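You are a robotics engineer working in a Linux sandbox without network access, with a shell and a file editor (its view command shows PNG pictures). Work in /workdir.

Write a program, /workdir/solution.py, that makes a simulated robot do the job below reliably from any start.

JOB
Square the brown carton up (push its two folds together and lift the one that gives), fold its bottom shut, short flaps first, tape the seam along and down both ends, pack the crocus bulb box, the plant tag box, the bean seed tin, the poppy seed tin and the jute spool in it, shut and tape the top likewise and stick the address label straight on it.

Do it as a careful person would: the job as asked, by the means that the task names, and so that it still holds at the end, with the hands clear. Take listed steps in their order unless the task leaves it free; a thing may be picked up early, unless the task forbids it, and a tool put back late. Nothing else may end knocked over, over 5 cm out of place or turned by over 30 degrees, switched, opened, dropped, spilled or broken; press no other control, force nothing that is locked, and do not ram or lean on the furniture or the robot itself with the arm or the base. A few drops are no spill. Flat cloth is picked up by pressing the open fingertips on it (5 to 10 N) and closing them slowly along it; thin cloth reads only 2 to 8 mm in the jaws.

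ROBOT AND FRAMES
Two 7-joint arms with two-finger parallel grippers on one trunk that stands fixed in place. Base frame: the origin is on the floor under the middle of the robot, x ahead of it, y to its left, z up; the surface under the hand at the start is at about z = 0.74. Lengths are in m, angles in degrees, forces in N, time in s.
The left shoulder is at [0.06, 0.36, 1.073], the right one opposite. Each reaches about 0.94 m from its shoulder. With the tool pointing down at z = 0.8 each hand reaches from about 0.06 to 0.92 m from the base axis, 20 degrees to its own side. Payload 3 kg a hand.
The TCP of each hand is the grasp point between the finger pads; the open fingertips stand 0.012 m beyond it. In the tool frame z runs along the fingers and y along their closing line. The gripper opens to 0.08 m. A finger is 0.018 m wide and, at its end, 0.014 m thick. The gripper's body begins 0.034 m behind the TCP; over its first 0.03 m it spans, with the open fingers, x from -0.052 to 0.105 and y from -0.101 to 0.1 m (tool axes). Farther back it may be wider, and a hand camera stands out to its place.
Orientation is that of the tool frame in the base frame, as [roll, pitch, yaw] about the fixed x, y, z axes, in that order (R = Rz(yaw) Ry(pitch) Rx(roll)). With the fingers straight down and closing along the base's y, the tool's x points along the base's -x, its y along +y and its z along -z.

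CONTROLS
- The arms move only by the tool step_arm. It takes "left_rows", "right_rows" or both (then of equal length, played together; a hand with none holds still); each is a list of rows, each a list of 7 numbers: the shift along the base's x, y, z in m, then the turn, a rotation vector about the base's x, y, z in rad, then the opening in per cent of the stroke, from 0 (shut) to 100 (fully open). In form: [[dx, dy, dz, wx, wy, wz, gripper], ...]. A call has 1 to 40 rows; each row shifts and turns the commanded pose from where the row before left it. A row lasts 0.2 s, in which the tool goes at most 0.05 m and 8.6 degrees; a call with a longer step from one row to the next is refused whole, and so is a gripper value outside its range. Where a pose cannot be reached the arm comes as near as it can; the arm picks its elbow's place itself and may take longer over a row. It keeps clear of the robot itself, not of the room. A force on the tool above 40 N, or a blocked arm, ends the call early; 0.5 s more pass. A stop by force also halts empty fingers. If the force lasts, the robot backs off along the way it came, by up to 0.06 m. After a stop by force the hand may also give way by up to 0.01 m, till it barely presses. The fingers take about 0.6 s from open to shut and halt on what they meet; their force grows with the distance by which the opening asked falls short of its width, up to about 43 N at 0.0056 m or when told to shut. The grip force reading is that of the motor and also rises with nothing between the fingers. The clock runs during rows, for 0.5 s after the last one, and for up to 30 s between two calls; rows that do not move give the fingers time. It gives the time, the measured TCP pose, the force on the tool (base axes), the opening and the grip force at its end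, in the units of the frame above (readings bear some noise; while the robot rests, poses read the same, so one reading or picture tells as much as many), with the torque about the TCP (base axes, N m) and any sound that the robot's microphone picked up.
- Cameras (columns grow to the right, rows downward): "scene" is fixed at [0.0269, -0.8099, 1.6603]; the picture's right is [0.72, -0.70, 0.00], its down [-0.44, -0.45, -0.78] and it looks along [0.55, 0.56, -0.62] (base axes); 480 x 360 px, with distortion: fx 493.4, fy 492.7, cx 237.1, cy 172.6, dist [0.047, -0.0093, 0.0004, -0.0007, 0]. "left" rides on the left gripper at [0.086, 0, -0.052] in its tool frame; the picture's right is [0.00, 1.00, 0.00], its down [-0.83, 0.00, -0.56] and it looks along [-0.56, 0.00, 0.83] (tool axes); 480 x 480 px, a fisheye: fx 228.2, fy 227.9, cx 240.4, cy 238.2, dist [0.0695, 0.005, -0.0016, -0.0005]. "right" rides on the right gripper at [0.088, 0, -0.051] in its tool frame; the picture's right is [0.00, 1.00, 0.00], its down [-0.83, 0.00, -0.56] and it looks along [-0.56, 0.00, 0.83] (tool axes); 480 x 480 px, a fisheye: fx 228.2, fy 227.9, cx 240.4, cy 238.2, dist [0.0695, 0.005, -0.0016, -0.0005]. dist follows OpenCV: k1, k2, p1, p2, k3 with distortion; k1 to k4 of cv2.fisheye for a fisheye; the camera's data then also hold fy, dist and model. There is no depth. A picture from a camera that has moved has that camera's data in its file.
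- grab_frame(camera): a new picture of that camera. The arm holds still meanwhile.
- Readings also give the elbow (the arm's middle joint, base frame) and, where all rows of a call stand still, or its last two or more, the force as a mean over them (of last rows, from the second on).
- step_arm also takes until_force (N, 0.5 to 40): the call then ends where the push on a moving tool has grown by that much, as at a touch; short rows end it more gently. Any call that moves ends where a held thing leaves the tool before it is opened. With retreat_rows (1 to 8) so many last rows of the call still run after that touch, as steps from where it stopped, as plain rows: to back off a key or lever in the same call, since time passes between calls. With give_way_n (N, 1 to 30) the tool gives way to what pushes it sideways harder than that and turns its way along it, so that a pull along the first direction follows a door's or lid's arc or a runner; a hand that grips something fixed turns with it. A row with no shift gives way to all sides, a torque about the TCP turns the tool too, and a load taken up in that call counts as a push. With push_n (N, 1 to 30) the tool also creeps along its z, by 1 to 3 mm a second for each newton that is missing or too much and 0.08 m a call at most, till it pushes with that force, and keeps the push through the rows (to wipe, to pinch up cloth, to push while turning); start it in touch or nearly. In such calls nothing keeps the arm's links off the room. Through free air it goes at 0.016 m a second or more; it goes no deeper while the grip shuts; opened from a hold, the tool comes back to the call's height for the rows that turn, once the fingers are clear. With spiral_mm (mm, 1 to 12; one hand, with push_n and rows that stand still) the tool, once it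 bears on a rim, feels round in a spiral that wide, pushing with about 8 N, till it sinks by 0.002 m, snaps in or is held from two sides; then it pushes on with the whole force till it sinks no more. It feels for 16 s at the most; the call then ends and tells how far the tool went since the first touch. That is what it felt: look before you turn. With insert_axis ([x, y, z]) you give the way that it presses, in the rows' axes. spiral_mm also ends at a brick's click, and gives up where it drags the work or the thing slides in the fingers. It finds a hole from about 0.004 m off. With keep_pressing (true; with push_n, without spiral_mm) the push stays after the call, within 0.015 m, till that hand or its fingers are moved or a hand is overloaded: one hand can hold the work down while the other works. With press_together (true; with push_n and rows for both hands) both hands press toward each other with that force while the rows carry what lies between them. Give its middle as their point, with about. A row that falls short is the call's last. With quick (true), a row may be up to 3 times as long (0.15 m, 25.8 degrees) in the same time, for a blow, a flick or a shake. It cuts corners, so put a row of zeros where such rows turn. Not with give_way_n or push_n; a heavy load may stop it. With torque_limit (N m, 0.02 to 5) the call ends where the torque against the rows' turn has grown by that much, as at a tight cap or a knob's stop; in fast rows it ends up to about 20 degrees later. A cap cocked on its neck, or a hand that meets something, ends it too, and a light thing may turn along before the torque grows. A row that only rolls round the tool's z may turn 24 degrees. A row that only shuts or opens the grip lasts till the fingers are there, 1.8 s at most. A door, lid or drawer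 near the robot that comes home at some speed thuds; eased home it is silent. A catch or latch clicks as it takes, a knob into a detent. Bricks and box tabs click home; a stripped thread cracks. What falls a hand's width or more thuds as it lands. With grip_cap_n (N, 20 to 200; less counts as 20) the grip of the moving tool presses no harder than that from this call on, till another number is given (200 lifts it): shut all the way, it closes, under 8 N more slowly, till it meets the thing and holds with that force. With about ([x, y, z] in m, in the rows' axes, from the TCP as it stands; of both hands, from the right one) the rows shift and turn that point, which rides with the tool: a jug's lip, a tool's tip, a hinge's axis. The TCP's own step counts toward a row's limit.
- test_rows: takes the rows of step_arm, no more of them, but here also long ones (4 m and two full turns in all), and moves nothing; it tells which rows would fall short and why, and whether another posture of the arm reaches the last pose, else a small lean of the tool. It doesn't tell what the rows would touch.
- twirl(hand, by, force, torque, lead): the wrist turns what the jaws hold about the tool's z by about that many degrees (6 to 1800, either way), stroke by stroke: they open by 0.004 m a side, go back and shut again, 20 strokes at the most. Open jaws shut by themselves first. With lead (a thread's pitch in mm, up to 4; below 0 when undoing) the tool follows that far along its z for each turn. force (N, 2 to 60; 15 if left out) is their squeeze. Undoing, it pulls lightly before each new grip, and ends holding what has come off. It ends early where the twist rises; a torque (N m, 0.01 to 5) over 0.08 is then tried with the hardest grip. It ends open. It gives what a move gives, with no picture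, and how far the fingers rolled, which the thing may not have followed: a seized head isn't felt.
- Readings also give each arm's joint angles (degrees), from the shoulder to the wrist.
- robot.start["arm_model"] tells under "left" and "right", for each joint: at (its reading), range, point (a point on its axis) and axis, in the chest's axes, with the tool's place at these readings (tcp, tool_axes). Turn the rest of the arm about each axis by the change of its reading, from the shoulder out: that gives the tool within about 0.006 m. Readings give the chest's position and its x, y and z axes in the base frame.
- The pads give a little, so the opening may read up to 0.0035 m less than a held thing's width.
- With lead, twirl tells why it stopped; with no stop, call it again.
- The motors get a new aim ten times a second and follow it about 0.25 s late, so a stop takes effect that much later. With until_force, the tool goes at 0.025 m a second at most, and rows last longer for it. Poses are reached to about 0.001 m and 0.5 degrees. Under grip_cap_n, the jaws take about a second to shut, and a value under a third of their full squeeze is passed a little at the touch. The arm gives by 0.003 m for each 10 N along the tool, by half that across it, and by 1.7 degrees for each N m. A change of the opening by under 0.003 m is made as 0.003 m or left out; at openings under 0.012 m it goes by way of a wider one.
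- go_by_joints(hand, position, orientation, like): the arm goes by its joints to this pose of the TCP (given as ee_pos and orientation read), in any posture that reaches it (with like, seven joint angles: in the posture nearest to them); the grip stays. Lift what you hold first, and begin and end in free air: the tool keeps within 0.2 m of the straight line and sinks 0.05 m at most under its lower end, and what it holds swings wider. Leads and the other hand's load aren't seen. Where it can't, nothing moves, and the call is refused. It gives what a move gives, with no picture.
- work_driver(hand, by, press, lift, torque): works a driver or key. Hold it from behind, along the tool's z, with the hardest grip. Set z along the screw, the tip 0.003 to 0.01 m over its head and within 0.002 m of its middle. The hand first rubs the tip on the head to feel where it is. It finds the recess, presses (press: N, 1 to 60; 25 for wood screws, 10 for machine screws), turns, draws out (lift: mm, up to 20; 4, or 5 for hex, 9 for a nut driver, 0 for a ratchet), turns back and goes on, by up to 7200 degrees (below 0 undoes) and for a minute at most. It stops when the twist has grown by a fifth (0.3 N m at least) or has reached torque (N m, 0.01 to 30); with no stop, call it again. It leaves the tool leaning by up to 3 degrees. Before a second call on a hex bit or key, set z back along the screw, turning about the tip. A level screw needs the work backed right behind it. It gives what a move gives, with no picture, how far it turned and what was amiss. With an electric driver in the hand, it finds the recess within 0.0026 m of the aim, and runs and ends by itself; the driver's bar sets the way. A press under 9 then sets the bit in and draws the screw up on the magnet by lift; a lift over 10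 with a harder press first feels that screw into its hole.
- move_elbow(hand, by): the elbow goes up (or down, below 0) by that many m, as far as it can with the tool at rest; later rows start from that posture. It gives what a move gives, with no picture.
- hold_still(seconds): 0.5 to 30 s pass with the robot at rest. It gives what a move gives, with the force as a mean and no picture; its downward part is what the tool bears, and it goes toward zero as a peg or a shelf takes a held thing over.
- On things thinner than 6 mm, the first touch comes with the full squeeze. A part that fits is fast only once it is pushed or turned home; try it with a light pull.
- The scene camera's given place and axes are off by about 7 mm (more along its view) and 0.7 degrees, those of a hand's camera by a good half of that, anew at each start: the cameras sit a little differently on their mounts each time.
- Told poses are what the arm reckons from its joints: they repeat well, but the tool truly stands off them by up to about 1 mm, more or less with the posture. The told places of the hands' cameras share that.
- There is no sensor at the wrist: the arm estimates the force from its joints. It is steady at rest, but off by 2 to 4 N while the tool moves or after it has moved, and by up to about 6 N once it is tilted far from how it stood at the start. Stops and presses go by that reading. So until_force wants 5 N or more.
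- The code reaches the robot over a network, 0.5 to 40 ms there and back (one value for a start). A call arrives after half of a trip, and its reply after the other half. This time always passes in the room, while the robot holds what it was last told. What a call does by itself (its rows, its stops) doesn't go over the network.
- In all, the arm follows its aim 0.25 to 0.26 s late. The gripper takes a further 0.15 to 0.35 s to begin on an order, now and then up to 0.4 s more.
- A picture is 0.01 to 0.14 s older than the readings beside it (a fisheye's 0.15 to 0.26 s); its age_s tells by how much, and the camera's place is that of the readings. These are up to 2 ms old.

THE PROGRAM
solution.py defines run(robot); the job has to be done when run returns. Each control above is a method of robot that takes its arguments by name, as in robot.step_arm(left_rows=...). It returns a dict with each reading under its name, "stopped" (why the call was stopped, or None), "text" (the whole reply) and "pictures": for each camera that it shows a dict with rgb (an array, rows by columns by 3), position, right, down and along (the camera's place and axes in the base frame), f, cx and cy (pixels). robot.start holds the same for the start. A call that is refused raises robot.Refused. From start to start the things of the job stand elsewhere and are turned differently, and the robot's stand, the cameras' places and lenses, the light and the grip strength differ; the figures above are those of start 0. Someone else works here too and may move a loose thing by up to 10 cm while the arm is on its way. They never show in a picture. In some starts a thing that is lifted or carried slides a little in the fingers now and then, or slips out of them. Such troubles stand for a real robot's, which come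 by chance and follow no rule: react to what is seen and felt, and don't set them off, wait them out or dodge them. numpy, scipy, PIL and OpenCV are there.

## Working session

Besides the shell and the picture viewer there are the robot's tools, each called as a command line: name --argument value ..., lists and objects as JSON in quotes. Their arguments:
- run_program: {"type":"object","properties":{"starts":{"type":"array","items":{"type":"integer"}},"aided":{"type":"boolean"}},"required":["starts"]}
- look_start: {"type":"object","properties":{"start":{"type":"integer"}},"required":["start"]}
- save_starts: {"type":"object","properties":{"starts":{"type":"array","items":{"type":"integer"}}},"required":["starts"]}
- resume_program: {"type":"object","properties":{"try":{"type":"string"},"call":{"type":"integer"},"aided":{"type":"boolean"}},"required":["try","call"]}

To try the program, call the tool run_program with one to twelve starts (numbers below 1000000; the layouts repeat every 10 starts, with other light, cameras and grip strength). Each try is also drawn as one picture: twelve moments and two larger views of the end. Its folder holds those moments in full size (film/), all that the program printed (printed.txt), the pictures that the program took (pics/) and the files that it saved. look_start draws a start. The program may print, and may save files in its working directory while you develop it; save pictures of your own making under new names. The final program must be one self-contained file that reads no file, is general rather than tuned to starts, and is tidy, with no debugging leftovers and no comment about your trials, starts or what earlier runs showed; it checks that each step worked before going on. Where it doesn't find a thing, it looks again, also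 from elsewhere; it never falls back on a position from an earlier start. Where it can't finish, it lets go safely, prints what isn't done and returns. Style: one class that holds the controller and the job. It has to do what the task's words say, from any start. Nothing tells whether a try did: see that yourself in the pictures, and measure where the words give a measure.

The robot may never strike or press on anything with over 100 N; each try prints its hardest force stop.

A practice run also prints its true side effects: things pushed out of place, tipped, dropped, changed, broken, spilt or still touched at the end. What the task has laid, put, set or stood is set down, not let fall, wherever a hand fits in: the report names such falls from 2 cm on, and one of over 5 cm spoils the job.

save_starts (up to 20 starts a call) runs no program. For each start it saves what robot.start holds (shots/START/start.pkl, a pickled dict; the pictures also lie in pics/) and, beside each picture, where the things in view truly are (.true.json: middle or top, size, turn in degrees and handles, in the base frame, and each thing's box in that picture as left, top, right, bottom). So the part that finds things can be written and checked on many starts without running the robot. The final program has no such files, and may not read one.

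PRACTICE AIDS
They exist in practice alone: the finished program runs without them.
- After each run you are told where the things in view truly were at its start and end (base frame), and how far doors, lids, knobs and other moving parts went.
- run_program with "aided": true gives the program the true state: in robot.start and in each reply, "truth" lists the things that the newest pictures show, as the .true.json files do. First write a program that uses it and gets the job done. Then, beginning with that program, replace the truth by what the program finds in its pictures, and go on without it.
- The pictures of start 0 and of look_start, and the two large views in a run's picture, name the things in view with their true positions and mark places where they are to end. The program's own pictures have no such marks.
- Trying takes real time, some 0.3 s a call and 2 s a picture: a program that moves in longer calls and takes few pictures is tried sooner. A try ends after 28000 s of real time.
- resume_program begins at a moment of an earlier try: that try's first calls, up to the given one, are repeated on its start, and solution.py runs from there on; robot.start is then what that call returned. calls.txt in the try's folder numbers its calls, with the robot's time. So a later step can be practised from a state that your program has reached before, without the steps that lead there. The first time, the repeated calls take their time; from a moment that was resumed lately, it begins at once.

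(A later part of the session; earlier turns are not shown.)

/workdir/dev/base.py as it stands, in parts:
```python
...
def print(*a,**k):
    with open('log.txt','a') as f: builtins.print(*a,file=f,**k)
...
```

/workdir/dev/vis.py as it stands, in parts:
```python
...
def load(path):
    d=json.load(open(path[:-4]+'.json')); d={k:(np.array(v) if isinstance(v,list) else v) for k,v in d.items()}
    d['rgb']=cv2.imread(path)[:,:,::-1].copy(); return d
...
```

```bash
cd /workdir; cat src/e_job.py
```

```text
    # ---------------------------------------------------------------- choosing places

    def surroundings(self, but=None):
        parts = gun_parts(self.gun) + feeder_parts(self.label)
        for name, good in self.goods.items():
            if name != but:
                parts += good_parts(good)
        return parts

    def clearest(self, places, points_at):
        """Of these places, in order of liking, the one where the points stay clearest of things."""
        reliefs = [relief(self.surroundings(), margin) for margin in (0.004, 0.012, 0.024)]
        return min(places, key=lambda place: [hits(points_at(place)) for hits in reliefs])

    @staticmethod
    def footprint(thing, low, high):
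        return (axes(thing)[0] + UP * 0.002
                + filled((*low, 0), (*high, 0)) @ about(UP, thing.yaw).T)

    def choose_place(self):
        """Where the carton is worked on: on the table, clear of things, in reach of both arms."""
        x = max(0.64, self.table_edge + 0.10)
        y = -0.14 + 1.3 * (x - 0.64)
        places = [SimpleNamespace(x=x, y=y + aside, yaw=0.0)
                  for aside in (0, 0.02, -0.02, 0.04, 0.06, -0.04, 0.08)]
        self.place = self.clearest(places, lambda place: self.footprint(place, (-0.14, -0.09),
                                                                        (0.14, 0.09)))

    def off_place(self, carton):
        return (np.hypot(carton.x - self.place.x, carton.y - self.place.y) > 0.025
                or abs(carton.yaw - self.place.yaw) > 8)

    # ---------------------------------------------------------------- squaring up

    def slide_blank(self):
        """Slides the flat carton, under both hands, to where its folds are free to take."""
        blank = self.carton

        def pressing(at, height=0.004):
            foot, along, _ = axes(at)
            return {hand: tips_at(foot - along * side * 0.12 + UP * height,
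                                  pointing(-UP, -along * side), 100) for hand, side in SIDE.items()}

        def room(at):
            hands = self.on_folds(at, at.shear, -0.008)
            return np.vstack([self.footprint(at, (-0.185, -0.125), (0.185, 0.125)),
                              *map(hand_points, hands.values())])

        x = max(0.645, self.table_edge + 0.12)
        places = [altered(blank, x=x + ahead, y=-0.17 + aside, yaw=-85.0)
                  for ahead in (0, 0.03) for aside in sorted(np.arange(-9, 10) / 100, key=abs)]
        if abs(blank.x - x) < 0.04 and abs(blank.y + 0.17) < 0.09 and abs(blank.yaw + 85) < 9:
            places.insert(0, blank)
        goal = self.clearest(places, room)
        if goal is blank:
            return
        self.hop(pressing(blank, 0.04), 0.25)
        self.move(pressing(blank), speed=0.008)
        self.move(*(pressing(blend(blank, goal, share)) for share in steps(0, 1, 0.2)),
                  speed=0.012, turning=3)
        self.move(pressing(goal, 0.03), speed=0.01)
        self.see_carton(goal)

    @staticmethod
    def on_folds(tube, angle, squeeze):
        """Both hands at the folds of a lying tube that they have sheared to that angle."""
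        foot, along, _ = axes(tube)
        right_fold = foot + along * ((LONG + WIDE * cosd(tube.shear)) / 2
                                     + WIDE * min(0.0, cosd(angle)))
        left_fold = right_fold - along * (LONG + WIDE * cosd(angle))

        # The left hand pushes with its fingers, and with its body once the wall is steep.
        lean = max(0.0, angle - 84)
        turn = leaning(-along, lean, -along)
        height = 0.002 + 2 * HALF_FINGER * sind(lean)
        body = turn @ (-0.043, 0, -0.057)
        wall = ((height + body[2] - CARD) * cosd(angle) - CARD) / sind(max(angle, 1))
        push = min(-CARD * sind(angle), wall - body @ along) + squeeze
        left = (left_fold + along * push + UP * height - turn @ (-HALF_FINGER, 0, TIP), turn, 70)

        turn = leaning(along, np.interp(angle, (28, 62), (0, 25)), along)
        contact = (right_fold + along * (CARD * sind(angle) - squeeze)
                   + UP * (0.005 + WIDE * sind(max(angle - 2, 0))))
        depth = min(0.012, 0.003 + 0.045 * sind(angle))
        return {LEFT: left, RIGHT: (contact - turn @ (-HALF_FINGER, 0, TIP - depth), turn, 70)}

    def open_tube(self, widest):
        """Pushes the folds together, lifts the right one, and bends the creases past square."""
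        if self.carton.shear < 10:
            self.slide_blank()
        tube = self.carton
        first = max(2.0, tube.shear)

        def at(angle):
            return self.on_folds(tube, angle, np.interp(angle, (15, 25, 55), (0.0125, 0.006, 0.002)))

        ready = self.on_folds(tube, first, -0.008)
        self.hop(shifted(ready, UP * 0.08), 0.25)
        self.move(ready, speed=0.015)
        self.move(at(first), *map(at, steps(first, max(first, 15), 2)), speed=0.005)
        self.move(*map(at, steps(max(first, 15), widest, 5)), speed=0.01, turning=4)
        self.move(*(self.on_folds(tube, angle, 0.0) for angle in steps(widest, 45, 6)),
                  self.on_folds(tube, 45, -0.012), speed=0.012, turning=4)
        _, along, _ = axes(tube)
        x, y, _ = axes(tube)[0] + along * WIDE * (cosd(tube.shear) - cosd(45)) / 2
        self.see_carton(altered(tube, x=x, y=y, shear=45.0))

    def stand_up(self):
        """Pinches the upper bottom flap, tips the tube onto its top end and turns it into place."""
        tube = self.carton
        foot, along, ahead = axes(tube)
        depth = WIDE * sind(tube.shear) + 2 * CARD
        pivot = foot + ahead * HALF_TUBE
        pinch = foot - ahead * (HALF_TUBE - 0.012) + UP * (depth - CARD / 2)
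        fingers = (ahead * cosd(25) - along * sind(25)) * cosd(6) - UP * sind(6)
        turn = pointing(fingers, np.cross(UP, fingers))
        back = foot + ahead * (self.place.x - tube.x - depth / 2) - pivot

        def tipped(angle, lift=0.003):
            about_pivot = about(-along, angle)
            return (pivot + back * sind(angle) + about_pivot @ (pinch - pivot) + UP * lift,
                    about(-along, angle * 87 / 90) @ turn, 0)

        x, y, _ = pivot + back + ahead * depth / 2
        stood = altered(tube, stance=UPRIGHT, x=x, y=y)
        goal = altered(stood, **vars(self.place))

        def turned(share, lift=0.003):
            place, rotation, _ = tipped(90, lift)
            spin = about(UP, share * (goal.yaw - stood.yaw))
            return {RIGHT: (axes(blend(stood, goal, share))[0] + spin @ (place - axes(stood)[0]),
                            spin @ rotation, 0)}

        taking = {RIGHT: (pinch, turn, 60)}
        self.travel({**self.parked(LEFT), RIGHT: (np.array([0.48, -0.36, 1.05]), DOWN, 60)},
                    shifted(taking, UP * 0.12 - fingers * 0.07), shifted(taking, -fingers * 0.05))
        self.move(taking, speed=0.012)
        self.grip(0, RIGHT)
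        self.move(*({RIGHT: tipped(angle)} for angle in steps(0, 90, 4)), speed=0.02, turning=4.1)
        self.move(*map(turned, steps(0, 1, 0.06)), turned(1, -0.001), speed=0.02, turning=5.5)
        self.grip(35, RIGHT)
        self.move(shifted(self.here(RIGHT), UP * 0.05), speed=0.02)
        self.see_carton(goal)

    @staticmethod
    def pinch_pose(carton, name, camera, offset, lean, opening):
        """A hand on the edge of a flap, off its middle and leaning toward the camera's side."""
        hinge, out = flap_hinge(carton, name)
        along, _ = flap_axes(out, getattr(carton, name))
        return (hinge + camera * offset + along * (FLAP - 0.012),
                pointing(-along * cosd(lean) - camera * sind(lean), camera), opening)

    def square_tube(self):
        """Holds both long flaps, shears the walls until they stay square, and bends these flaps
        outward so that the short ones can be reached."""
        tube = self.carton

        def holding(at, lift=0.0, opening=0):
            along = axes(at)[1]
            lean = np.interp(at.shear, (47, 90), (25, 5))
            return shifted({hand: self.pinch_pose(at, hand, -along * side, 0.08, lean, opening)
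                            for hand, side in SIDE.items()}, UP * lift)

        def spread(angle):
            return altered(square, left=angle, right=angle)

        placed = altered(tube, left=0.0, right=0.0, **vars(self.place))
        square = altered(placed, shear=90.0)
        self.hop(holding(tube, 0.05, 45), 0.33)
        self.move(holding(tube, 0, 45), speed=0.015)
        self.grip(0, LEFT, RIGHT)
        self.move(*(holding(altered(blend(tube, placed, share), left=tube.left * (1 - share),
                                    right=tube.right * (1 - share)), 0.003)
                    for share in steps(0, 1, 0.2)), speed=0.015, turning=5)
        angles = [*steps(tube.shear, 126, 6), *steps(126, 90, 6)]
        self.move(*(holding(altered(placed, shear=angle), 0.003) for angle in angles),
                  holding(square), speed=0.012)
        self.move(*(holding(spread(angle)) for angle in [*steps(0, -64, 5), *steps(-64, -35, 5)]),
                  speed=0.012, turning=5)
        self.grip(40, LEFT, RIGHT)
        self.move({hand: (place - turn[:, 2] * 0.04, turn, jaw)
                   for hand, (place, turn, jaw) in self.aim.items()}, speed=0.02)
        self.see_carton(spread(-31.0))

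    # ---------------------------------------------------------------- folding

    @staticmethod
    def push_pose(carton, name, angle, lean, opening, gap=0.0, aside=0.0, face=1):
        """A hand whose fingertips push a flap on its outer face, or on its inner one (-1)."""
        hinge, out = flap_hinge(carton, name)
        along, normal = flap_axes(out, angle)
        point = hinge + along * 0.058 + face * normal * (CARD / 2 + gap) + aside * axes(carton)[1]
        return tips_on(point, face * normal, leaning(out, lean, out), opening)

    def fold_short_flaps(self):
        """Folds both short flaps in at once, past shut, so that they stay leaning in."""
        carton = self.carton
        first = min(carton.near, carton.far)

        def at(angle, gap=0.0):
            return {hand: self.push_pose(carton, name, angle, np.clip(angle / 5, 0, 15), 0, gap)
                    for hand, name in ((LEFT, "near"), (RIGHT, "far"))}

        self.hop(shifted(at(first, 0.018), UP * 0.05), carton_top(carton)[2] - TABLE + 0.14)
        self.move(at(first, 0.018), speed=0.02)
        self.move(*map(at, [first, *steps(first, 112, 8), *steps(112, 50, 10)]), speed=0.01)
        self.see_carton(altered(carton, near=55.0, far=55.0))

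    def fold_long_flaps(self):
        """Folds the long flaps over the short ones, and ends with the left hand holding both."""
        carton = self.carton
        _, along, left = axes(carton)
        top = carton_top(carton)
        height = top[2] - TABLE + 0.14

        def pushing(hand, angle, gap=0.0):
            lean = np.interp(angle, (-78, -25, 90), (80, 35, 35))
            return {hand: self.push_pose(carton, hand, angle, lean, 70, gap,
                                         0.05 if hand == RIGHT else -0.02)}

        def approach(hand):
            ready = pushing(hand, getattr(carton, hand), 0.014)
            outside = shifted(ready, left * SIDE[hand] * 0.04)
            self.hop(outside, height)
            self.move(ready, speed=0.015)

        def fold(hand, first, last):
            self.move(*(pushing(hand, angle) for angle in [first, *steps(first, last, 8)]),
                      speed=0.009, turning=6)

        # The gripper's body holds both short flaps down, with the fingers in the gap between them.
        holding = {LEFT: (top + left * 0.05 - UP * (CARD + BODY + 0.005), pointing(-UP, left), 0)}
        self.hop(shifted(holding, UP * 0.09), height)
        self.move(holding, speed=0.008)
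        approach(RIGHT)
        fold(RIGHT, carton.right, 48)
        self.move(shifted(holding, UP * 0.02), speed=0.008)
        self.move(shifted(holding, UP * 0.15))
        fold(RIGHT, 48, 90)
        self.move(pushing(RIGHT, 90, -0.005), speed=0.004)
        approach(LEFT)
        fold(LEFT, carton.left, 90)
        self.move(pushing(LEFT, 90, -0.002), pushing(LEFT, 90, -0.002), speed=0.004)
        fold(LEFT, 90, 35)

        # The left hand comes down again across the seam, while the right one steadies the carton.
        def astride(angle, gap=0.0):
            hinge, out = flap_hinge(carton, LEFT)
            edge = hinge + flap_axes(out, angle)[0] * FLAP - along * 0.085
            return {LEFT: tips_on(edge + UP * (CARD / 2 + gap), UP, leaning(-along, 20, -along), 0)}

        self.move(shifted(self.here(LEFT), left * 0.05 + UP * 0.05))
        self.travel(shifted(astride(40), UP * 0.05))
        self.move(*(astride(angle) for angle in steps(32, 90, 8)), astride(90, -0.0055), speed=0.007)
        self.move(shifted(self.here(RIGHT), UP * 0.03 - left * 0.01), speed=0.008)
        self.carton = altered(carton, **dict.fromkeys(FLAPS, 90.0))

    # ---------------------------------------------------------------- taping

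    def gun_grip(self, gun, opening):
        return {RIGHT: (axes(gun)[0] + UP * GUN_GRIP_HEIGHT, about(UP, gun.yaw) @ DOWN, opening)}

    def take_gun(self):
        self.move(shifted(self.here(RIGHT), UP * 0.05 - ACROSS * 0.1))
        self.hop(shifted(self.gun_grip(self.gun, 100), UP * 0.2), 0.25)
        self.see_gun()
        taking = self.gun_grip(self.gun, 65)
        self.travel(shifted(taking, UP * 0.07))
        self.move(taking, speed=0.015)
        self.grip(0, RIGHT, grip_cap_n=200)
        if not 0.018 < self.width(RIGHT) < 0.027:
            raise RuntimeError("the tape gun's handle is not in the fingers")
        self.move(shifted(self.here(RIGHT), UP * 0.04), speed=0.012)

    def return_gun(self):
        laying = self.gun_grip(self.gun_home, 0)
        self.travel(shifted(laying, UP * 0.27), shifted(laying, UP * 0.03), speed=0.03)
        self.move(laying, speed=0.006)
        self.grip(65, RIGHT)
        self.move(shifted(self.here(RIGHT), UP * 0.1), speed=0.025)
        self.gun = self.gun_home

    def hold_aside(self, carton, ahead):
        """The left hand presses on the left rim of the shut carton, out of the seam's way."""
        _, along, left = axes(carton)
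        holding = {LEFT: tips_on(carton_top(carton) + left * 0.06 + along * ahead - UP * 0.0055,
                                 UP, leaning(left, 45, left), 70)}
        self.travel(shifted(holding, left * 0.06 + UP * 0.07), shifted(holding, UP * 0.03))
        self.move(holding, speed=0.007)

    def let_go_aside(self, carton):
        self.move(shifted(self.here(LEFT), UP * 0.03), speed=0.008)
        self.travel(shifted(self.here(LEFT), axes(carton)[2] * 0.1 + UP * 0.06), self.parked(LEFT))

    def tape_seam(self):
        """Runs the gun up the far end, along the seam and down the near end, and cuts the tape."""
        carton = self.carton
        _, along, left = axes(carton)
        top, end = carton_top(carton), LONG / 2 + CARD

        def roller(ahead, height, slope, aside=0.0):
            turn = pointing(left, UP * sind(slope) - along * cosd(slope))
            return {RIGHT: (top + along * ahead + left * aside + UP * height - turn @ ROLLER, turn, 0)}

        self.take_gun()
        self.travel(self.raised(self.here(RIGHT), 0.3), roller(0.12, 0.1, 70, -0.15),
                    roller(end + 0.035, 0.05, 95), speed=0.03)
        self.move(roller(end + 0.03, -0.052, 100), speed=0.02)
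        self.move(roller(end + 0.007, -0.052, 100), speed=0.004)
        self.move(roller(end + 0.007, 0.0, 100),
                  *(roller(end + 0.007 * cosd(a), 0.0105 * sind(a), 100 - a / 3) for a in (30, 60, 90)),
                  speed=0.005)
        self.move(roller(0.04, 0.0105, 70), speed=0.008)
        self.move(shifted(self.here(LEFT), UP * 0.04), speed=0.008)
        self.move(shifted(self.here(LEFT), left * 0.15 + UP * 0.02))
        self.hold_aside(carton, 0.0)
        self.move(roller(-0.04, 0.0095, 60), roller(-end, 0.008, 40), speed=0.01)
        self.move(*(roller(-end - 0.006 * sind(a), 0.008 * cosd(a), 40 - a / 6) for a in (30, 60, 90)),
                  speed=0.005)
        self.move(roller(-end - 0.006, -0.03, 25), speed=0.005)
        self.move(roller(-end - 0.006, -0.062, 25), speed=0.005)
        self.move(roller(-end - 0.008, -0.062, 50), speed=0.005, turning=4)
        if "snap" not in self.reply["text"]:
            print("the tape was not heard to part")
        self.move(roller(-end - 0.04, -0.062, 52), speed=0.008)
        self.move(roller(-end - 0.04, 0.06, 70), speed=0.02)
        self.let_go_aside(carton)
        self.return_gun()
        self.see_carton(carton)

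    # ---------------------------------------------------------------- turning over

    def quarter_turn(self, first, last, opening, squeeze):
        """Takes the carton between the fingertips and tips it away from the robot by a quarter
        turn. First and last tell where it is held: ahead of its place, and over the table."""
        carton, goal = self.carton, altered(self.carton, **vars(self.place))

        def holding(share, gap, lift=0.0):
            foot, along, left = axes(blend(carton, goal, share))
            angle = 90 * share
            point = (foot + along * (first[0] + share * (last[0] - first[0]))
                     + UP * (first[1] * cosd(angle) + last[1] * sind(angle) + lift))
            camera = about(left, angle - 90) @ UP
            return {hand: tips_at(point + left * side * (WIDE / 2 + CARD + gap),
                                  pointing(-left * side, camera), opening)
                    for hand, side in SIDE.items()}

        self.travel(holding(0, 0.07, 0.14), holding(0, 0.03))
        self.move(holding(0, -squeeze), speed=0.006)
        self.move(*(holding(share, -squeeze, 0.008) for share in [0, *steps(0, 1, 1 / 18)]),
                  speed=0.014, turning=5.1)
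        self.move(holding(1, -squeeze), speed=0.004)
        self.move(holding(1, 0.03), speed=0.008)
        self.travel(holding(1, 0.07, 0.14))
        return goal

    def tip_on_end(self):
        goal = self.quarter_turn((0.0, 0.15), (0.03, LONG / 2 + CARD), 25, 0.006)
        self.see_carton(altered(goal, stance=ON_END, taped=True, x=goal.x + 0.03 + HALF_TUBE - 0.15 + 0.0,
                                **dict.fromkeys(FLAPS, 0.0)))

    def tip_upright(self):
        goal = self.quarter_turn((-0.085, 0.155), (0.155 - LONG / 2 - CARD, 0.085 + (WALL + CARD) / 2),
                                 60, 0.010)
        self.see_carton(altered(goal, stance=UPRIGHT))

    # ---------------------------------------------------------------- packing

    def spread_long_flaps(self):
        """Bends the long top flaps right down, so that they stay out of the hand's way."""
        carton = self.carton
        first = max(carton.left, carton.right)

        def at(angle, gap=0.0):
            return {hand: self.push_pose(carton, hand, angle, 20, 70, gap, face=-1) for hand in SIDE}

        self.hop(shifted(at(first, 0.009), UP * 0.04), 0.26)
        self.move(at(first, 0.009), speed=0.01)
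        self.move(*map(at, [*steps(first, -148, 10), *steps(-148, -50, 12)]), speed=0.012)
        self.see_carton(altered(carton, left=-77.0, right=-77.0))

    def shift_carton(self, goal):
        """Moves the open carton over the table by its two short flaps."""
        carton = self.carton

        def holding(at, lift=0.0, opening=0):
            left = axes(at)[2]
            return shifted({hand: self.pinch_pose(at, name, left * SIDE[hand], 0.055, 0, opening)
                            for hand, name in ((LEFT, "near"), (RIGHT, "far"))}, UP * lift)

        self.hop(holding(carton, 0.05, 35), 0.26)
        self.move(holding(carton, 0, 35), speed=0.015)
        self.grip(0, LEFT, RIGHT, grip_cap_n=200)
        self.move(*(holding(blend(carton, goal, share), 0.003) for share in [0, *steps(0, 1, 0.25)]),
                  holding(goal), speed=0.012, turning=3)
        self.grip(35, LEFT, RIGHT)
        self.move(holding(goal, 0.05, 35), speed=0.02)
        self.see_carton(goal)

    @staticmethod
    def grasps(good):
        """Ways to take a good from above, each with its cost, its pose, and the good's corners in
        the frame of the hand that has it."""
        foot, along, _ = axes(good)
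        if good.axis == 2:
            ways = [(spin, 0, good.size[1], 0.0) for spin in range(0, 360, 15)]
        else:
            ways = [(good.yaw + quarter * 90, askew, good.size[1 - quarter % 2], 3.0 * (quarter % 2))
                    for quarter in range(4) for askew in (0, 14, -14, 26, -26)]
        depth = good.size[2] / 2 - 0.006 if good.axis == 0 else 0.0
        for (spin, askew, width, cost), tilt in itertools.product(ways, (0, 12, -12, 24, -24, 36, -36)):
            needed = width * cosd(askew) + 0.02 * abs(sind(askew)) + abs(askew) * 0.0004
            if needed > STROKE - 0.008:
                continue
            square, turn = (about(UP, spin + off) @ DOWN @ about(ACROSS, tilt) for off in (0, askew))
            place = foot + UP * (good.size[2] - depth - abs(tilt) * 0.0001)
            place[:2] -= 0.005 * turn[:2, 2]
            if good.axis is None and not tilt and not askew:
                place += turn[:, 0] * 0.010
            opening = min(100, (needed + 0.024) / STROKE * 100)
            yield (cost + abs(tilt) / 8 + abs(askew) / 5 + 0.3 * turn[0, 0], (place, turn, opening),
                   (good_parts(good)[0] - place) @ square)

    def free_spots(self, name):
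        """The boxes go to the ends and two round things to the sides; the third round thing shares
        the far end with the flat box."""
        if name.endswith("box"):
            return ["near" if name.startswith("crocus") else "far"]
        return [spot for spot in ("left", "right", "far")
                if all(other.endswith("box") for other, _ in self.spots[spot])]

    def delivery(self, carton, hand, spot, corners):
        """The lowest pose in which a hand can hold a good over its spot in the carton."""
        foot, along, left = axes(carton)
        out = {"near": -along, "far": along, "left": left, "right": -left}[spot]
        if spot in ("near", "far"):
            turn, room, farthest, lowest = pointing(-UP, -out), LONG / 2, 0.048, 0.074
        else:
            turn, room, farthest, lowest = leaning(-out, 15, left * SIDE[hand]), WIDE / 2, 0.04, 0.058
        points = corners @ turn.T
        under = 2 * CARD + sum(height for _, height in self.spots[spot])
        return (foot + out * min(farthest, room - 0.008 - max(points @ out))
                + UP * max(lowest, under + 0.002 - min(points[:, 2])), turn, 0)

    def plan_pick(self, carton, names, hands, margin):
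        """The easiest way to pack one of these goods with the carton standing there, or None."""
        plans = []
        for name in names:
            hits = relief(self.surroundings(but=name) + carton_parts(carton), margin)
            for hand, (cost, pose, corners) in itertools.product(hands, self.grasps(self.goods[name])):
                if not all(in_reach(hand, pose[0] + UP * lift, pose[1]) for lift in (0, 0.2)):
                    continue
                for spot in self.free_spots(name):
                    place, turn, _ = self.delivery(carton, hand, spot, corners)
                    if all(in_reach(hand, place + UP * lift, turn) for lift in (0, 0.17)):
                        plans.append((cost, name, hand, pose, corners, spot, hits))
                        break
        for cost, name, hand, pose, corners, spot, hits in sorted(plans, key=lambda plan: plan[0]):
            if not hits(hand_points(pose)):
                return SimpleNamespace(name=name, hand=hand, pose=pose, corners=corners, spot=spot)
        return None

    def plan_packing(self):
        """The next pick, and where the carton has to stand for it."""
        carton = self.carton
        hits = relief(self.surroundings(), 0.008)
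        stands = [altered(carton, x=self.place.x, y=self.place.y + aside, yaw=0.0)
                  for aside in (0, 0.04, -0.05, 0.08, -0.09, -0.13)]
        stands = [carton] + [stand for stand in stands if not any(
            hits(self.footprint(blend(carton, stand, share), (-0.115, -0.08), (0.115, 0.08)))
            for share in (0.5, 1))]
        for margin, stand in itertools.product((0.012, 0.004), stands):
            plan = self.plan_pick(stand, self.goods, SIDE, margin)
            if plan:
                return stand, plan
        raise RuntimeError("no hand can get at the " + " or the ".join(self.goods))

    def pack_one(self):
        stand, plan = self.plan_packing()
        if stand is not self.carton:
            self.shift_carton(stand)
            return
        hand, name = plan.hand, plan.name
        other = LEFT if hand == RIGHT else RIGHT
        self.hop({**self.parked(other), **self.raised({hand: (*plan.pose[:2], 100)}, 0.245)}, 0.245)
        self.see_good(name, hand)
        plan = (self.plan_pick(stand, [name], [hand], 0.008)
                or self.plan_pick(stand, [name], [hand], 0.0))
        if not plan:
            return
        taking = {hand: plan.pose}
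        self.hop(shifted(taking, UP * 0.06), 0.245)
        self.move(taking, speed=0.015)
        self.grip(0, hand, grip_cap_n=20)
        width = self.width(hand)
        if width < 0.015:
            raise RuntimeError(f"the {name} is not in the fingers")
        laying = {hand: self.delivery(stand, hand, plan.spot, plan.corners)}
        self.move(shifted(self.here(hand), UP * 0.04), speed=0.015)
        self.hop(self.raised(laying, 0.23), 0.245, speed=0.035)
        self.move(shifted(laying, UP * 0.06), speed=0.02)
        self.move(laying, speed=0.008)
        self.grip((width + 0.011) / STROKE * 100, hand)
        self.spots[plan.spot].append((name, self.goods.pop(name).size[2]))
        self.move(self.raised(self.here(hand), 0.245), speed=0.025)
        self.see_carton(stand)

    # ---------------------------------------------------------------- labelling

    def take_label(self):
        """Pinches the end of the label that stands out from its feeder, and peels it off."""
        def pinching(back, lift, pitch, opening):
            foot, along, left = axes(self.label)
            point = foot - along * (LABEL_LONG / 2 - 0.016 + back) + UP * (LABEL_HEIGHT + lift)
            return {RIGHT: tips_at(point, leaning(-along, 90 - pitch, -left), opening)}

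        self.hop({**self.parked(LEFT), **pinching(0.07, 0.15, 60, 100)}, 0.25)
        self.see_label()
        self.travel(pinching(0.04, 0.04, 42, 32), pinching(0.035, 0, 36, 32), speed=0.02)
        self.move(pinching(0, 0, 36, 32), speed=0.008)
        self.move(pinching(0, 0.007, 36, 14), speed=0.003)
        self.move(pinching(0, 0.013, 36, 0), pinching(0, 0.013, 36, 0), speed=0.003, grip_cap_n=200)
        self.move(pinching(-0.01, 0.06, 36, 0), speed=0.006)
        self.move(pinching(-0.01, 0.14, 40, 0), speed=0.012)

    def stick_label(self):
        """Lays the label along the seam, far edge first, frees the finger and presses it down."""
        carton = self.carton
        _, along, left = axes(carton)
        top = carton_top(carton)

        def laying(slope, lift=0.0, back=0.0, opening=0):
            point = (top + along * (LABEL_LONG / 2 - 0.005 - back) + UP * (0.001 + lift)
                     + 0.076 * (UP * sind(slope) - along * cosd(slope)) + 0.022 * unit(UP - along))
            return {RIGHT: tips_at(point, leaning(-along, 45, -left), opening)}

        self.take_label()
        self.travel(laying(55, 0.06), speed=0.025)
        self.move(laying(55), speed=0.01)
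        self.move(*map(laying, steps(55, 0, 9)), laying(0, -0.002), speed=0.007)
        self.hold_aside(carton, 0.05)
        self.move(laying(0, 0.003, 0, 12))
        self.move(laying(0, 0.003, 0.03, 12), laying(0, 0.04, 0.05, 12), speed=0.004)
        self.let_go_aside(carton)
        for ahead in (0.038, 0.0, -0.038):
            pressing = {RIGHT: tips_at(top + along * ahead - UP * 0.004, pointing(-UP, -along), 40)}
            self.hop(shifted(pressing, UP * 0.025), top[2] - TABLE + 0.05)
            self.move(pressing, speed=0.007)
        self.see_carton(carton)

    # ---------------------------------------------------------------- the job

    def work(self):
        self.survey()
        self.choose_place()
        self.open_tube(108)
        self.stand_up()
        self.square_tube()
        self.fold_short_flaps()
        self.fold_long_flaps()
        self.tape_seam()
        self.tip_on_end()
        self.tip_upright()
        self.spread_long_flaps()
        while self.goods:
            self.pack_one()
        if self.off_place(self.carton):
            self.shift_carton(altered(self.carton, **vars(self.place)))
        self.fold_short_flaps()
        self.fold_long_flaps()
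        self.tape_seam()
        self.stick_label()


def run(robot):
    Packer(robot).work()
```

```bash
cd /workdir; cat dev/base.py dev/lib.py; cat dev/last.sh; cat dev/vis.py; cat dev/lay.py
```

```text
import numpy as np, cv2, time
from scipy.spatial.transform import Rotation as Rot

import builtins
def print(*a,**k):
    with open('log.txt','a') as f: builtins.print(*a,file=f,**k)
def unit(v):
    v=np.asarray(v,float); return v/np.linalg.norm(v)
def frame(z, x=None, y=None):
    z=unit(z)
    if x is not None:
        x=np.asarray(x,float); x=unit(x-z*(x@z)); y=np.cross(z,x)
    else:
        y=np.asarray(y,float); y=unit(y-z*(y@z)); x=np.cross(y,z)
    return np.column_stack([x,y,z])
def rv(v): return Rot.from_rotvec(v).as_matrix()
def Rz(d): return rv([0,0,np.radians(d)])
def Ry(d): return rv([0,np.radians(d),0])
def Rx(d): return rv([np.radians(d),0,0])
def A(*a): return np.array(a,float)
def sind(a): return np.sin(np.radians(a))
def cosd(a): return np.cos(np.radians(a))
DOWN=frame([0,0,-1],x=[-1,0,0])
np.set_printoptions(precision=4,suppress=True,linewidth=200)
L,R_='left','right'
class B:
    def __init__(s,robot):
        s.r=robot; s.last=robot.start; s.cmd={}; s.grip={}; s.T={}
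        for h in (L,R_):
            s.cmd[h]=s.pose(h); w=s.last[h+'_grip_width']
            s.grip[h]=0 if s.last[h+'_finger_force']>8 else min(100,max(0,w/0.08*100))
        s.note(s.last)
    def note(s,o):
        for e in o.get('truth',[]): s.T[e['name'].replace('brown carton ','')]=e
    def pose(s,h):
        return np.array(s.last[h+'_ee_pos']), Rot.from_euler('xyz',s.last[h+'_orientation'],degrees=True).as_matrix()
    def go(s,left=None,right=None,v=0.04,w=7,quiet=False,**k):
        """each hand: a waypoint (p,R[,g]) or list of them; lists have equal length"""
        W={h:([x] if isinstance(x,tuple) else list(x)) for h,x in ((L,left),(R_,right)) if x is not None}
        cur={h:s.cmd[h] for h in W}; rows={h:[] for h in W}; ends={h:[] for h in W}
        for i in range(max(len(x) for x in W.values())):
            d={}; n=1
            for h in W:
                x=W[h][min(i,len(W[h])-1)]
                p=cur[h][0] if x[0] is None else np.asarray(x[0],float); Q=cur[h][1] if len(x)<2 or x[1] is None else x[1]
                if len(x)>2 and x[2] is not None: s.grip[h]=x[2]
                r=Rot.from_matrix(Q@cur[h][1].T).as_rotvec(); d[h]=(p-cur[h][0],r)
                n=max(n,int(np.ceil(max(np.linalg.norm(d[h][0])/v,np.degrees(np.linalg.norm(r))/w)-1e-6)))
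            for h in W:
                for j in range(n):
                    rows[h].append([float(x) for x in (*(d[h][0]/n),*(d[h][1]/n),s.grip[h])])
                    cur[h]=(cur[h][0]+d[h][0]/n,rv(d[h][1]/n)@cur[h][1]); ends[h].append(cur[h])
        N=len(next(iter(rows.values())))
        for i in range(0,N,40):
            o=s.last=s.r.step_arm(**{h+'_rows':rows[h][i:i+40] for h in W},**k); s.note(o)
            for h in W: s.cmd[h]=ends[h][min(i+39,N-1)]
            want=dict(s.cmd)
            extra=[l for l in o['text'].split('\n') if not any(l.startswith(x) for x in ('time','left_','right_','chest','left joints','right joints','stops so far'))]
            if extra: print('   !!',extra)
            bad=o['stopped'] or 'out of reach' in o['text']
            if bad or 'push_n' in k or 'give_way_n' in k:
                for h in W: s.cmd[h]=s.pose(h)
            if bad:
                if 'until_force' not in k and not k.get('torque_limit'): print('   ABORT',o['stopped']); s.state(); raise SystemExit
                break
        if not quiet:
          for h in W:
            q,Q=s.pose(h); p,Rr=want[h]
            print(h[0],'t',o['time'],q,'e',np.round((q-p)*1000,1),round(np.degrees(Rot.from_matrix(Q@Rr.T).magnitude()),1),'F',o[h+'_contact_force'],'w',o[h+'_grip_width'],[round(x) for x in o[h+'_joint angles']])
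        return o
    def move(s,h,p,R=None,g=None,**k): return s.go(**{h:(p,R,g)},**k)
    def rel(s,h,d,**k): return s.move(h,s.cmd[h][0]+d,**k)
    def pic(s,c):
        o=s.r.grab_frame(camera=c); s.note(o); s.fresh=[e['name'].replace('brown carton ','') for e in o.get('truth',[])]; return o['pictures'][c]
    def state(s,c='scene'):
        s.pic(c)
        print('  S:',' '.join('%s=%d'%(''.join(x[0] for x in n.replace(' flap','').split()),s.T[n]['now']) for n in sorted(s.fresh) if 'now' in s.T[n]),[(n[:6],s.T[n]['centre'],s.T[n]['yaw'],s.T[n]['tilt']) for n in s.fresh if n in('brown carton','green tape gun')])
    def campose(s,campos,target,up=(0,0,1)):
        a=unit(np.array(target)-np.array(campos))
        C=frame(a,y=np.array(up,float))
        T=np.column_stack([[0,1,0],unit([-0.8265,0,-0.563]),unit([-0.563,0,0.8265])])
        R=C@T.T
        return np.array(campos)-R@np.array([0.087,0,-0.052]),R
    def look(s,h,campos,target,up=(0,0,1)):
        s.move(h,*s.campose(campos,target,up))
        return s.pic(h)
up=A(0,0,1)
class X(B):
    def tube(s,cam='scene'):
        """standing tube: front wall centre, u, n (front->back), theta, sign (+1 bottom up)"""
        s.state(cam); T=s.T
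        c=T['brown carton']; F=A(*c['centre']); u=A(cosd(c['yaw']),sind(c['yaw']),0)
        w=[T[k] for k in('left wall','right wall') if k in s.fresh]
        th=w[0]['now'] if w else 180-T['back wall']['now']
        ax=(w[0] if w else T['back wall'])['axis']
        sg=np.sign(ax[2]); n=np.cross(up,u)*sg
        M=F+n*0.0018+0.075*(u*cosd(th)+n*sind(th))
        print('  tube M',M,'yaw',c['yaw'],'th',th,'sg',sg,'fresh' if 'brown carton' in s.fresh else 'STALE')
        return M,u,n,th
RO=A(-0.185,-0.0325,0.002)
def gunpose(c,phi,u):
    n=np.cross(up,u); R=frame(n,x=-u*cosd(phi)+up*sind(phi)); return (np.asarray(c)-R@RO,R)
def _sync(s,*hs):
    for h in hs: s.cmd[h]=s.pose(h)
X.sync=_sync
def quarter(b,O,u,n,s0,h0,s1,h1,g):
    def hand(s,P,roll,off):
        w=s*n; R=frame(-w,x=rv(n*np.radians(roll))@up)
        return (P+w*(0.0785+0.012+off),R,g)
    def path(pts,**k):
        x=[(hand(1,*p),hand(-1,*p)) for p in pts]; b.go([a for a,c in x],[c for a,c in x],**k)
    P0=O+s0*u+h0*up; P1=O+s1*u+h1*up
    path([(P0+up*0.03,-90,0.04),(P0,-90,0.02)],quiet=True)
    path([(P0,-90,-0.006)],v=0.005)
    pts=[]
    for t in np.linspace(0,1,10):
        a=90*t; P=P0+(P1-P0)*t; P[2]=O[2]+h0*cosd(a)+h1*sind(a)+0.012; pts.append((P,a-90,-0.006))
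    path(pts[:5],v=0.012,w=5); b.state(); path(pts[5:],v=0.012,w=5); b.state()
    path([(P1,0,-0.006)],v=0.004)
    path([(P1,0,0.03)],v=0.008,quiet=True); b.state()
    path([(P1+up*0.05,0,0.04)],quiet=True)
def flap_pose(O,w,half,f,r=0.06,tilt=30,g=70,off=0,dz=0,inner=False):
    """O: rim centre at hinge height; f: 0 upright, 90 shut"""
    d=up*cosd(f)-w*sind(f); nn=w*cosd(f)+up*sind(f)
    R=frame(-up*cosd(tilt)-w*sind(tilt),x=w)
    if inner: nn=-nn
    c=O+dz*up+half*w+r*d+nn*((0 if inner else 0.0035)+off)
    return (c-R@A(0,0,0.012)+nn*(0.009*abs(R[:,0]@nn)),R,g)
#!/bin/bash
# last.sh cols scale slice
r=$(ls -td /workdir/runs/*/ | head -1); cut -c1-${W:-170} $r/log.txt; tail -1 $r/calls.txt; cd /workdir; python3 dev/vis.py last "$@"
import numpy as np, cv2, json, sys, glob, os
def load(path):
    d=json.load(open(path[:-4]+'.json')); d={k:(np.array(v) if isinstance(v,list) else v) for k,v in d.items()}
    d['rgb']=cv2.imread(path)[:,:,::-1].copy(); return d
def proj(c,P):
    P=np.asarray(P,float); Q=P-c['position']
    x,y,z=Q@c['right'],Q@c['down'],Q@c['along']
    k=c['dist']
    if c['model']=='fisheye':
        r=np.hypot(x,y); t=np.arctan2(r,z); t2=t*t
        s=t*(1+t2*(k[0]+t2*(k[1]+t2*(k[2]+t2*k[3]))))/np.maximum(r,1e-12)
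        u,v=x*s,y*s
    else:
        a,b=x/z,y/z; r2=a*a+b*b; f=1+r2*(k[0]+r2*(k[1]+r2*k[4]))
        u=a*f+2*k[2]*a*b+k[3]*(r2+2*a*a); v=b*f+k[2]*(r2+2*b*b)+2*k[3]*a*b
    return np.stack([c['f']*u+c['cx'],c['fy']*v+c['cy']],-1)
def ray(c,uv):
    uv=np.asarray(uv,float); a=(uv[...,0]-c['cx'])/c['f']; b=(uv[...,1]-c['cy'])/c['fy']; k=c['dist']
    if c['model']=='fisheye':
        d=np.hypot(a,b); t=d.copy()
        for _ in range(20):
            t2=t*t; t=d/(1+t2*(k[0]+t2*(k[1]+t2*(k[2]+t2*k[3]))))
        s=np.sin(t)/np.maximum(d,1e-12); x,y,z=a*s,b*s,np.cos(t)
    else:
        x,y=a.copy(),b.copy()
        for _ in range(20):
            r2=x*x+y*y; f=1+r2*(k[0]+r2*(k[1]+r2*k[4]))
            x,y=(a-2*k[2]*x*y-k[3]*(r2+2*x*x))/f,(b-k[2]*(r2+2*y*y)-2*k[3]*x*y)/f
        z=np.ones_like(x)
    return x[...,None]*c['right']+y[...,None]*c['down']+z[...,None]*c['along']
def onz(c,uv,z):
    d=ray(c,uv); return c['position']+d*((z-c['position'][2])/d[...,2])[...,None]
def ortho(c,o,ex,ey,w,h,res):
    X,Y=np.meshgrid((np.arange(round(w/res))+.5)*res-w/2,(np.arange(round(h/res))+.5)*res-h/2)
    P=np.array(o)+X[...,None]*np.array(ex,float)+Y[...,None]*np.array(ey,float)
    uv=proj(c,P).astype(np.float32)
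    return cv2.remap(c['rgb'],uv[...,0],uv[...,1],cv2.INTER_CUBIC)
def save(n,im,s=1):
    if s!=1: im=cv2.resize(im,None,fx=s,fy=s,interpolation=cv2.INTER_CUBIC if s>1 else cv2.INTER_AREA)
    cv2.imwrite('/workdir/v/'+n+'.png',np.ascontiguousarray(im[:,:,::-1]))
def montage(ims,cols):
    H=max(i.shape[0] for i in ims); W=max(i.shape[1] for i in ims)
    rows=(len(ims)+cols-1)//cols; m=np.zeros((rows*H,cols*W,3),np.uint8)
    for k,i in enumerate(ims):
        m[k//cols*H:k//cols*H+i.shape[0],k%cols*W:k%cols*W+i.shape[1]]=i
    return m
def grid(im,x0,y0,res,step):
    im=im.copy();H,W=im.shape[:2]
    for x in np.arange(-1.5,1.5,step):
        u=int((x-x0)/res+W/2)
        if 0<=u<W: im[::3,u]=(0,255,255); cv2.putText(im,'%d'%round(x*1000),(u+2,12),0,0.45,(255,255,0),1)
    for y in np.arange(-1.5,1.5,step):
        v=int(-(y-y0)/res+H/2)
        if 0<=v<H: im[v,::3]=(0,255,255); cv2.putText(im,'%d'%round(y*1000),(2,v-2),0,0.45,(255,255,0),1)
    return im
if __name__=='__main__':
    # vis.py run cols scale [filter...]
    run=sorted(glob.glob('/workdir/runs/%s*'%sys.argv[1]))[-1] if sys.argv[1]!='last' else sorted(glob.glob('/workdir/runs/*'),key=os.path.getmtime)[-1]
    fs=[f for f in sorted(glob.glob(run+'/pics/*.png')) if not os.path.basename(f).startswith('000')]
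    if len(sys.argv)>4: fs=eval('fs[%s]'%sys.argv[4])
    ims=[]
    for f in fs:
        im=cv2.imread(f)[:,:,::-1].copy(); cv2.putText(im,os.path.basename(f)[:-4],(4,14),0,0.5,(255,255,0),1); ims.append(im)
    print(run,[os.path.basename(f)[:-4] for f in fs])
    save('m',montage(ims,int(sys.argv[2])),float(sys.argv[3]))
import json,glob,numpy as np,cv2
from vis import montage,save
def things(k):
    T={}
    for f in glob.glob('/workdir/shots/%d/pics/*.true.json'%k):
        for t in json.load(open(f))['things']: T[t['name']]=t
    if 'brown carton' not in T and 'brown carton inside' in T:
        c=T['brown carton inside']; a=np.radians(c['yaw']); T['brown carton']=dict(centre=[c['top'][0]-0.044*np.sin(a),c['top'][1]+0.044*np.cos(a),0.742],yaw=c['yaw'])
    return T
if __name__=='__main__':
  ims=[]
  for k in range(10):
    T={**things(k+10),**things(k)}; im=np.full((260,440,3),255,np.uint8); s=380
    P=lambda p:(int((0.42-p[1])*s),int((1.12-p[0])*s))
    for x in np.arange(0.5,1.11,0.1): cv2.line(im,P((x,1)),P((x,-1)),(220,220,220)); cv2.putText(im,'%.1f'%x,(0,P((x,0))[1]),0,0.3,(0,0,0))
    for y in np.arange(-0.7,0.41,0.1): cv2.line(im,P((0.4,y)),P((1.2,y)),(220,220,220) if abs(y)>0.01 else (120,120,120))
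    def rect(c,sz,yaw,col):
        a=np.radians(yaw); e=np.array([np.cos(a),np.sin(a)]); f=np.array([-e[1],e[0]])
        cv2.polylines(im,[np.array([P(np.array(c[:2])+e*i*sz[0]/2+f*j*sz[1]/2) for i,j in((1,1),(1,-1),(-1,-1),(-1,1))])],True,col,2)
    for n,col in(('crocus bulb box',(150,0,200)),('plant tag box',(220,200,0)),('bean seed tin',(0,150,0)),('poppy seed tin',(255,0,0)),('jute spool',(100,60,0)),('address label',(0,0,0)),('green tape gun',(0,200,200)),('label feeder',(0,0,120)),('carton leaflet',(90,90,90))):
        if n in T: rect(T[n]['centre'],T[n]['size'],T[n]['yaw'],col)
    c=T['brown carton']; a=np.radians(c['yaw']); rect(np.array(c['centre'][:2])+0.075*np.array([np.cos(a),np.sin(a)]),(0.37,0.25),c['yaw'],(200,130,60))
    cv2.putText(im,str(k),(200,20),0,0.7,(0,0,0),2); ims.append(im)
  save('m',montage(ims,3))
```

```bash
cd /workdir; python3 -c "
import json
d=json.load(open('shots/6/pics/000_scene.true.json'))
for t in d['things']: print(json.dumps(t)[:420])
"; ls shots/6/pics; python3 dev/lay.py | head -70
```

```text
{"name": "brown carton", "centre": [0.626, -0.173, 0.742], "size": [0.22, 0.101, 0.004], "yaw": -84.0, "tilt": 0, "foot_top_z": [0.74, 0.743]}
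{"name": "crocus bulb box", "centre": [0.869, -0.008, 0.76], "size": [0.07, 0.05, 0.04], "yaw": -49.0, "tilt": 0, "foot_top_z": [0.74, 0.78], "box": [245, 133, 271, 158]}
{"name": "brown carton inside", "top": [0.582, -0.178, 0.818], "size": [0.208, 0.138], "yaw": -84.0}
{"name": "plant tag box", "centre": [0.745, 0.189, 0.752], "size": [0.085, 0.036, 0.024], "yaw": 18.0, "tilt": 0, "foot_top_z": [0.74, 0.764], "box": [179, 113, 205, 136]}
{"name": "bean seed tin", "centre": [0.597, 0.163, 0.756], "size": [0.05, 0.05, 0.032], "yaw": 68.0, "tilt": 0, "foot_top_z": [0.74, 0.772]}
{"name": "poppy seed tin", "centre": [0.841, 0.138, 0.754], "size": [0.044, 0.044, 0.028], "yaw": 164.0, "tilt": 0, "foot_top_z": [0.74, 0.768], "box": [219, 114, 233, 130]}
{"name": "jute spool", "centre": [0.836, -0.171, 0.76], "size": [0.044, 0.044, 0.04], "yaw": 46.0, "tilt": 0, "foot_top_z": [0.74, 0.78], "box": [271, 174, 288, 194]}
{"name": "address label", "centre": [0.922, -0.396, 0.815], "size": [0.076, 0.114, 0.0], "yaw": -90.0, "tilt": 0, "foot_top_z": [0.814, 0.816], "box": [332, 196, 387, 235]}
{"name": "brown carton back bottom flap", "centre": [0.554, -0.332, 0.751], "handles": [[0.528, -0.37, 0.751]], "moves": "turns", "axis": [0.11, -0.99, 0.0], "pivot": [0.592, -0.327, 0.751], "now": 0.0, "shut_open": [90.0, 0.0], "box": [185, 238, 261, 316]}
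{"name": "brown carton front bottom flap", "centre": [0.538, -0.183, 0.742], "handles": [[0.504, -0.15, 0.742]], "moves": "turns", "axis": [-0.11, 0.99, 0.0], "pivot": [0.576, -0.178, 0.742], "now": 0.0, "shut_open": [90.0, 0.0], "box": [155, 217, 209, 273]}
{"name": "brown carton left bottom flap", "centre": [0.538, -0.147, 0.748], "handles": [[0.511, -0.174, 0.749]], "moves": "turns", "axis": [0.11, -0.99, 0.03], "pivot": [0.576, -0.143, 0.748], "now": 0.0, "shut_open": [90.0, 0.0], "box": [156, 208, 209, 251]}
{"name": "brown carton back wall", "centre": [0.642, -0.322, 0.751], "moves": "turns", "axis": [-0.99, -0.11, 0.0], "pivot": [0.654, -0.431, 0.749], "now": 178.0, "shut_open": [90.0, 0.0], "box": [209, 218, 295, 299]}
{"name": "brown carton left top flap", "centre": [0.707, -0.129, 0.748], "handles": [[0.736, -0.126, 0.748]], "moves": "turns", "axis": [-0.11, 0.99, -0.03], "pivot": [0.669, -0.133, 0.748], "now": 0.0, "shut_open": [90.0, 0.0], "box": [207, 174, 260, 218]}
{"name": "brown carton left wall", "centre": [0.622, -0.138, 0.748], "moves": "turns", "axis": [-0.99, -0.11, 0.0], "pivot": [0.63, -0.213, 0.749], "now": 2.0, "shut_open": [90.0, 0.0], "box": [187, 186, 239, 236]}
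{"name": "brown carton right wall", "centre": [0.646, -0.357, 0.744], "moves": "turns", "axis": [-0.99, -0.11, 0.0], "pivot": [0.638, -0.282, 0.743], "now": 2.0, "shut_open": [90.0, 0.0], "box": [264, 277, 293, 299]}
{"name": "brown carton front top flap", "centre": [0.714, -0.163, 0.742], "handles": [[0.744, -0.16, 0.742]], "moves": "turns", "axis": [0.11, -0.99, 0.0], "pivot": [0.676, -0.167, 0.742], "now": 0.0, "shut_open": [90.0, 0.0], "box": [230, 175, 260, 218]}
000_left.json
000_left.png
000_left.true.json
000_right.json
000_right.png
000_right.true.json
000_scene.json
000_scene.png
000_scene.true.json
```

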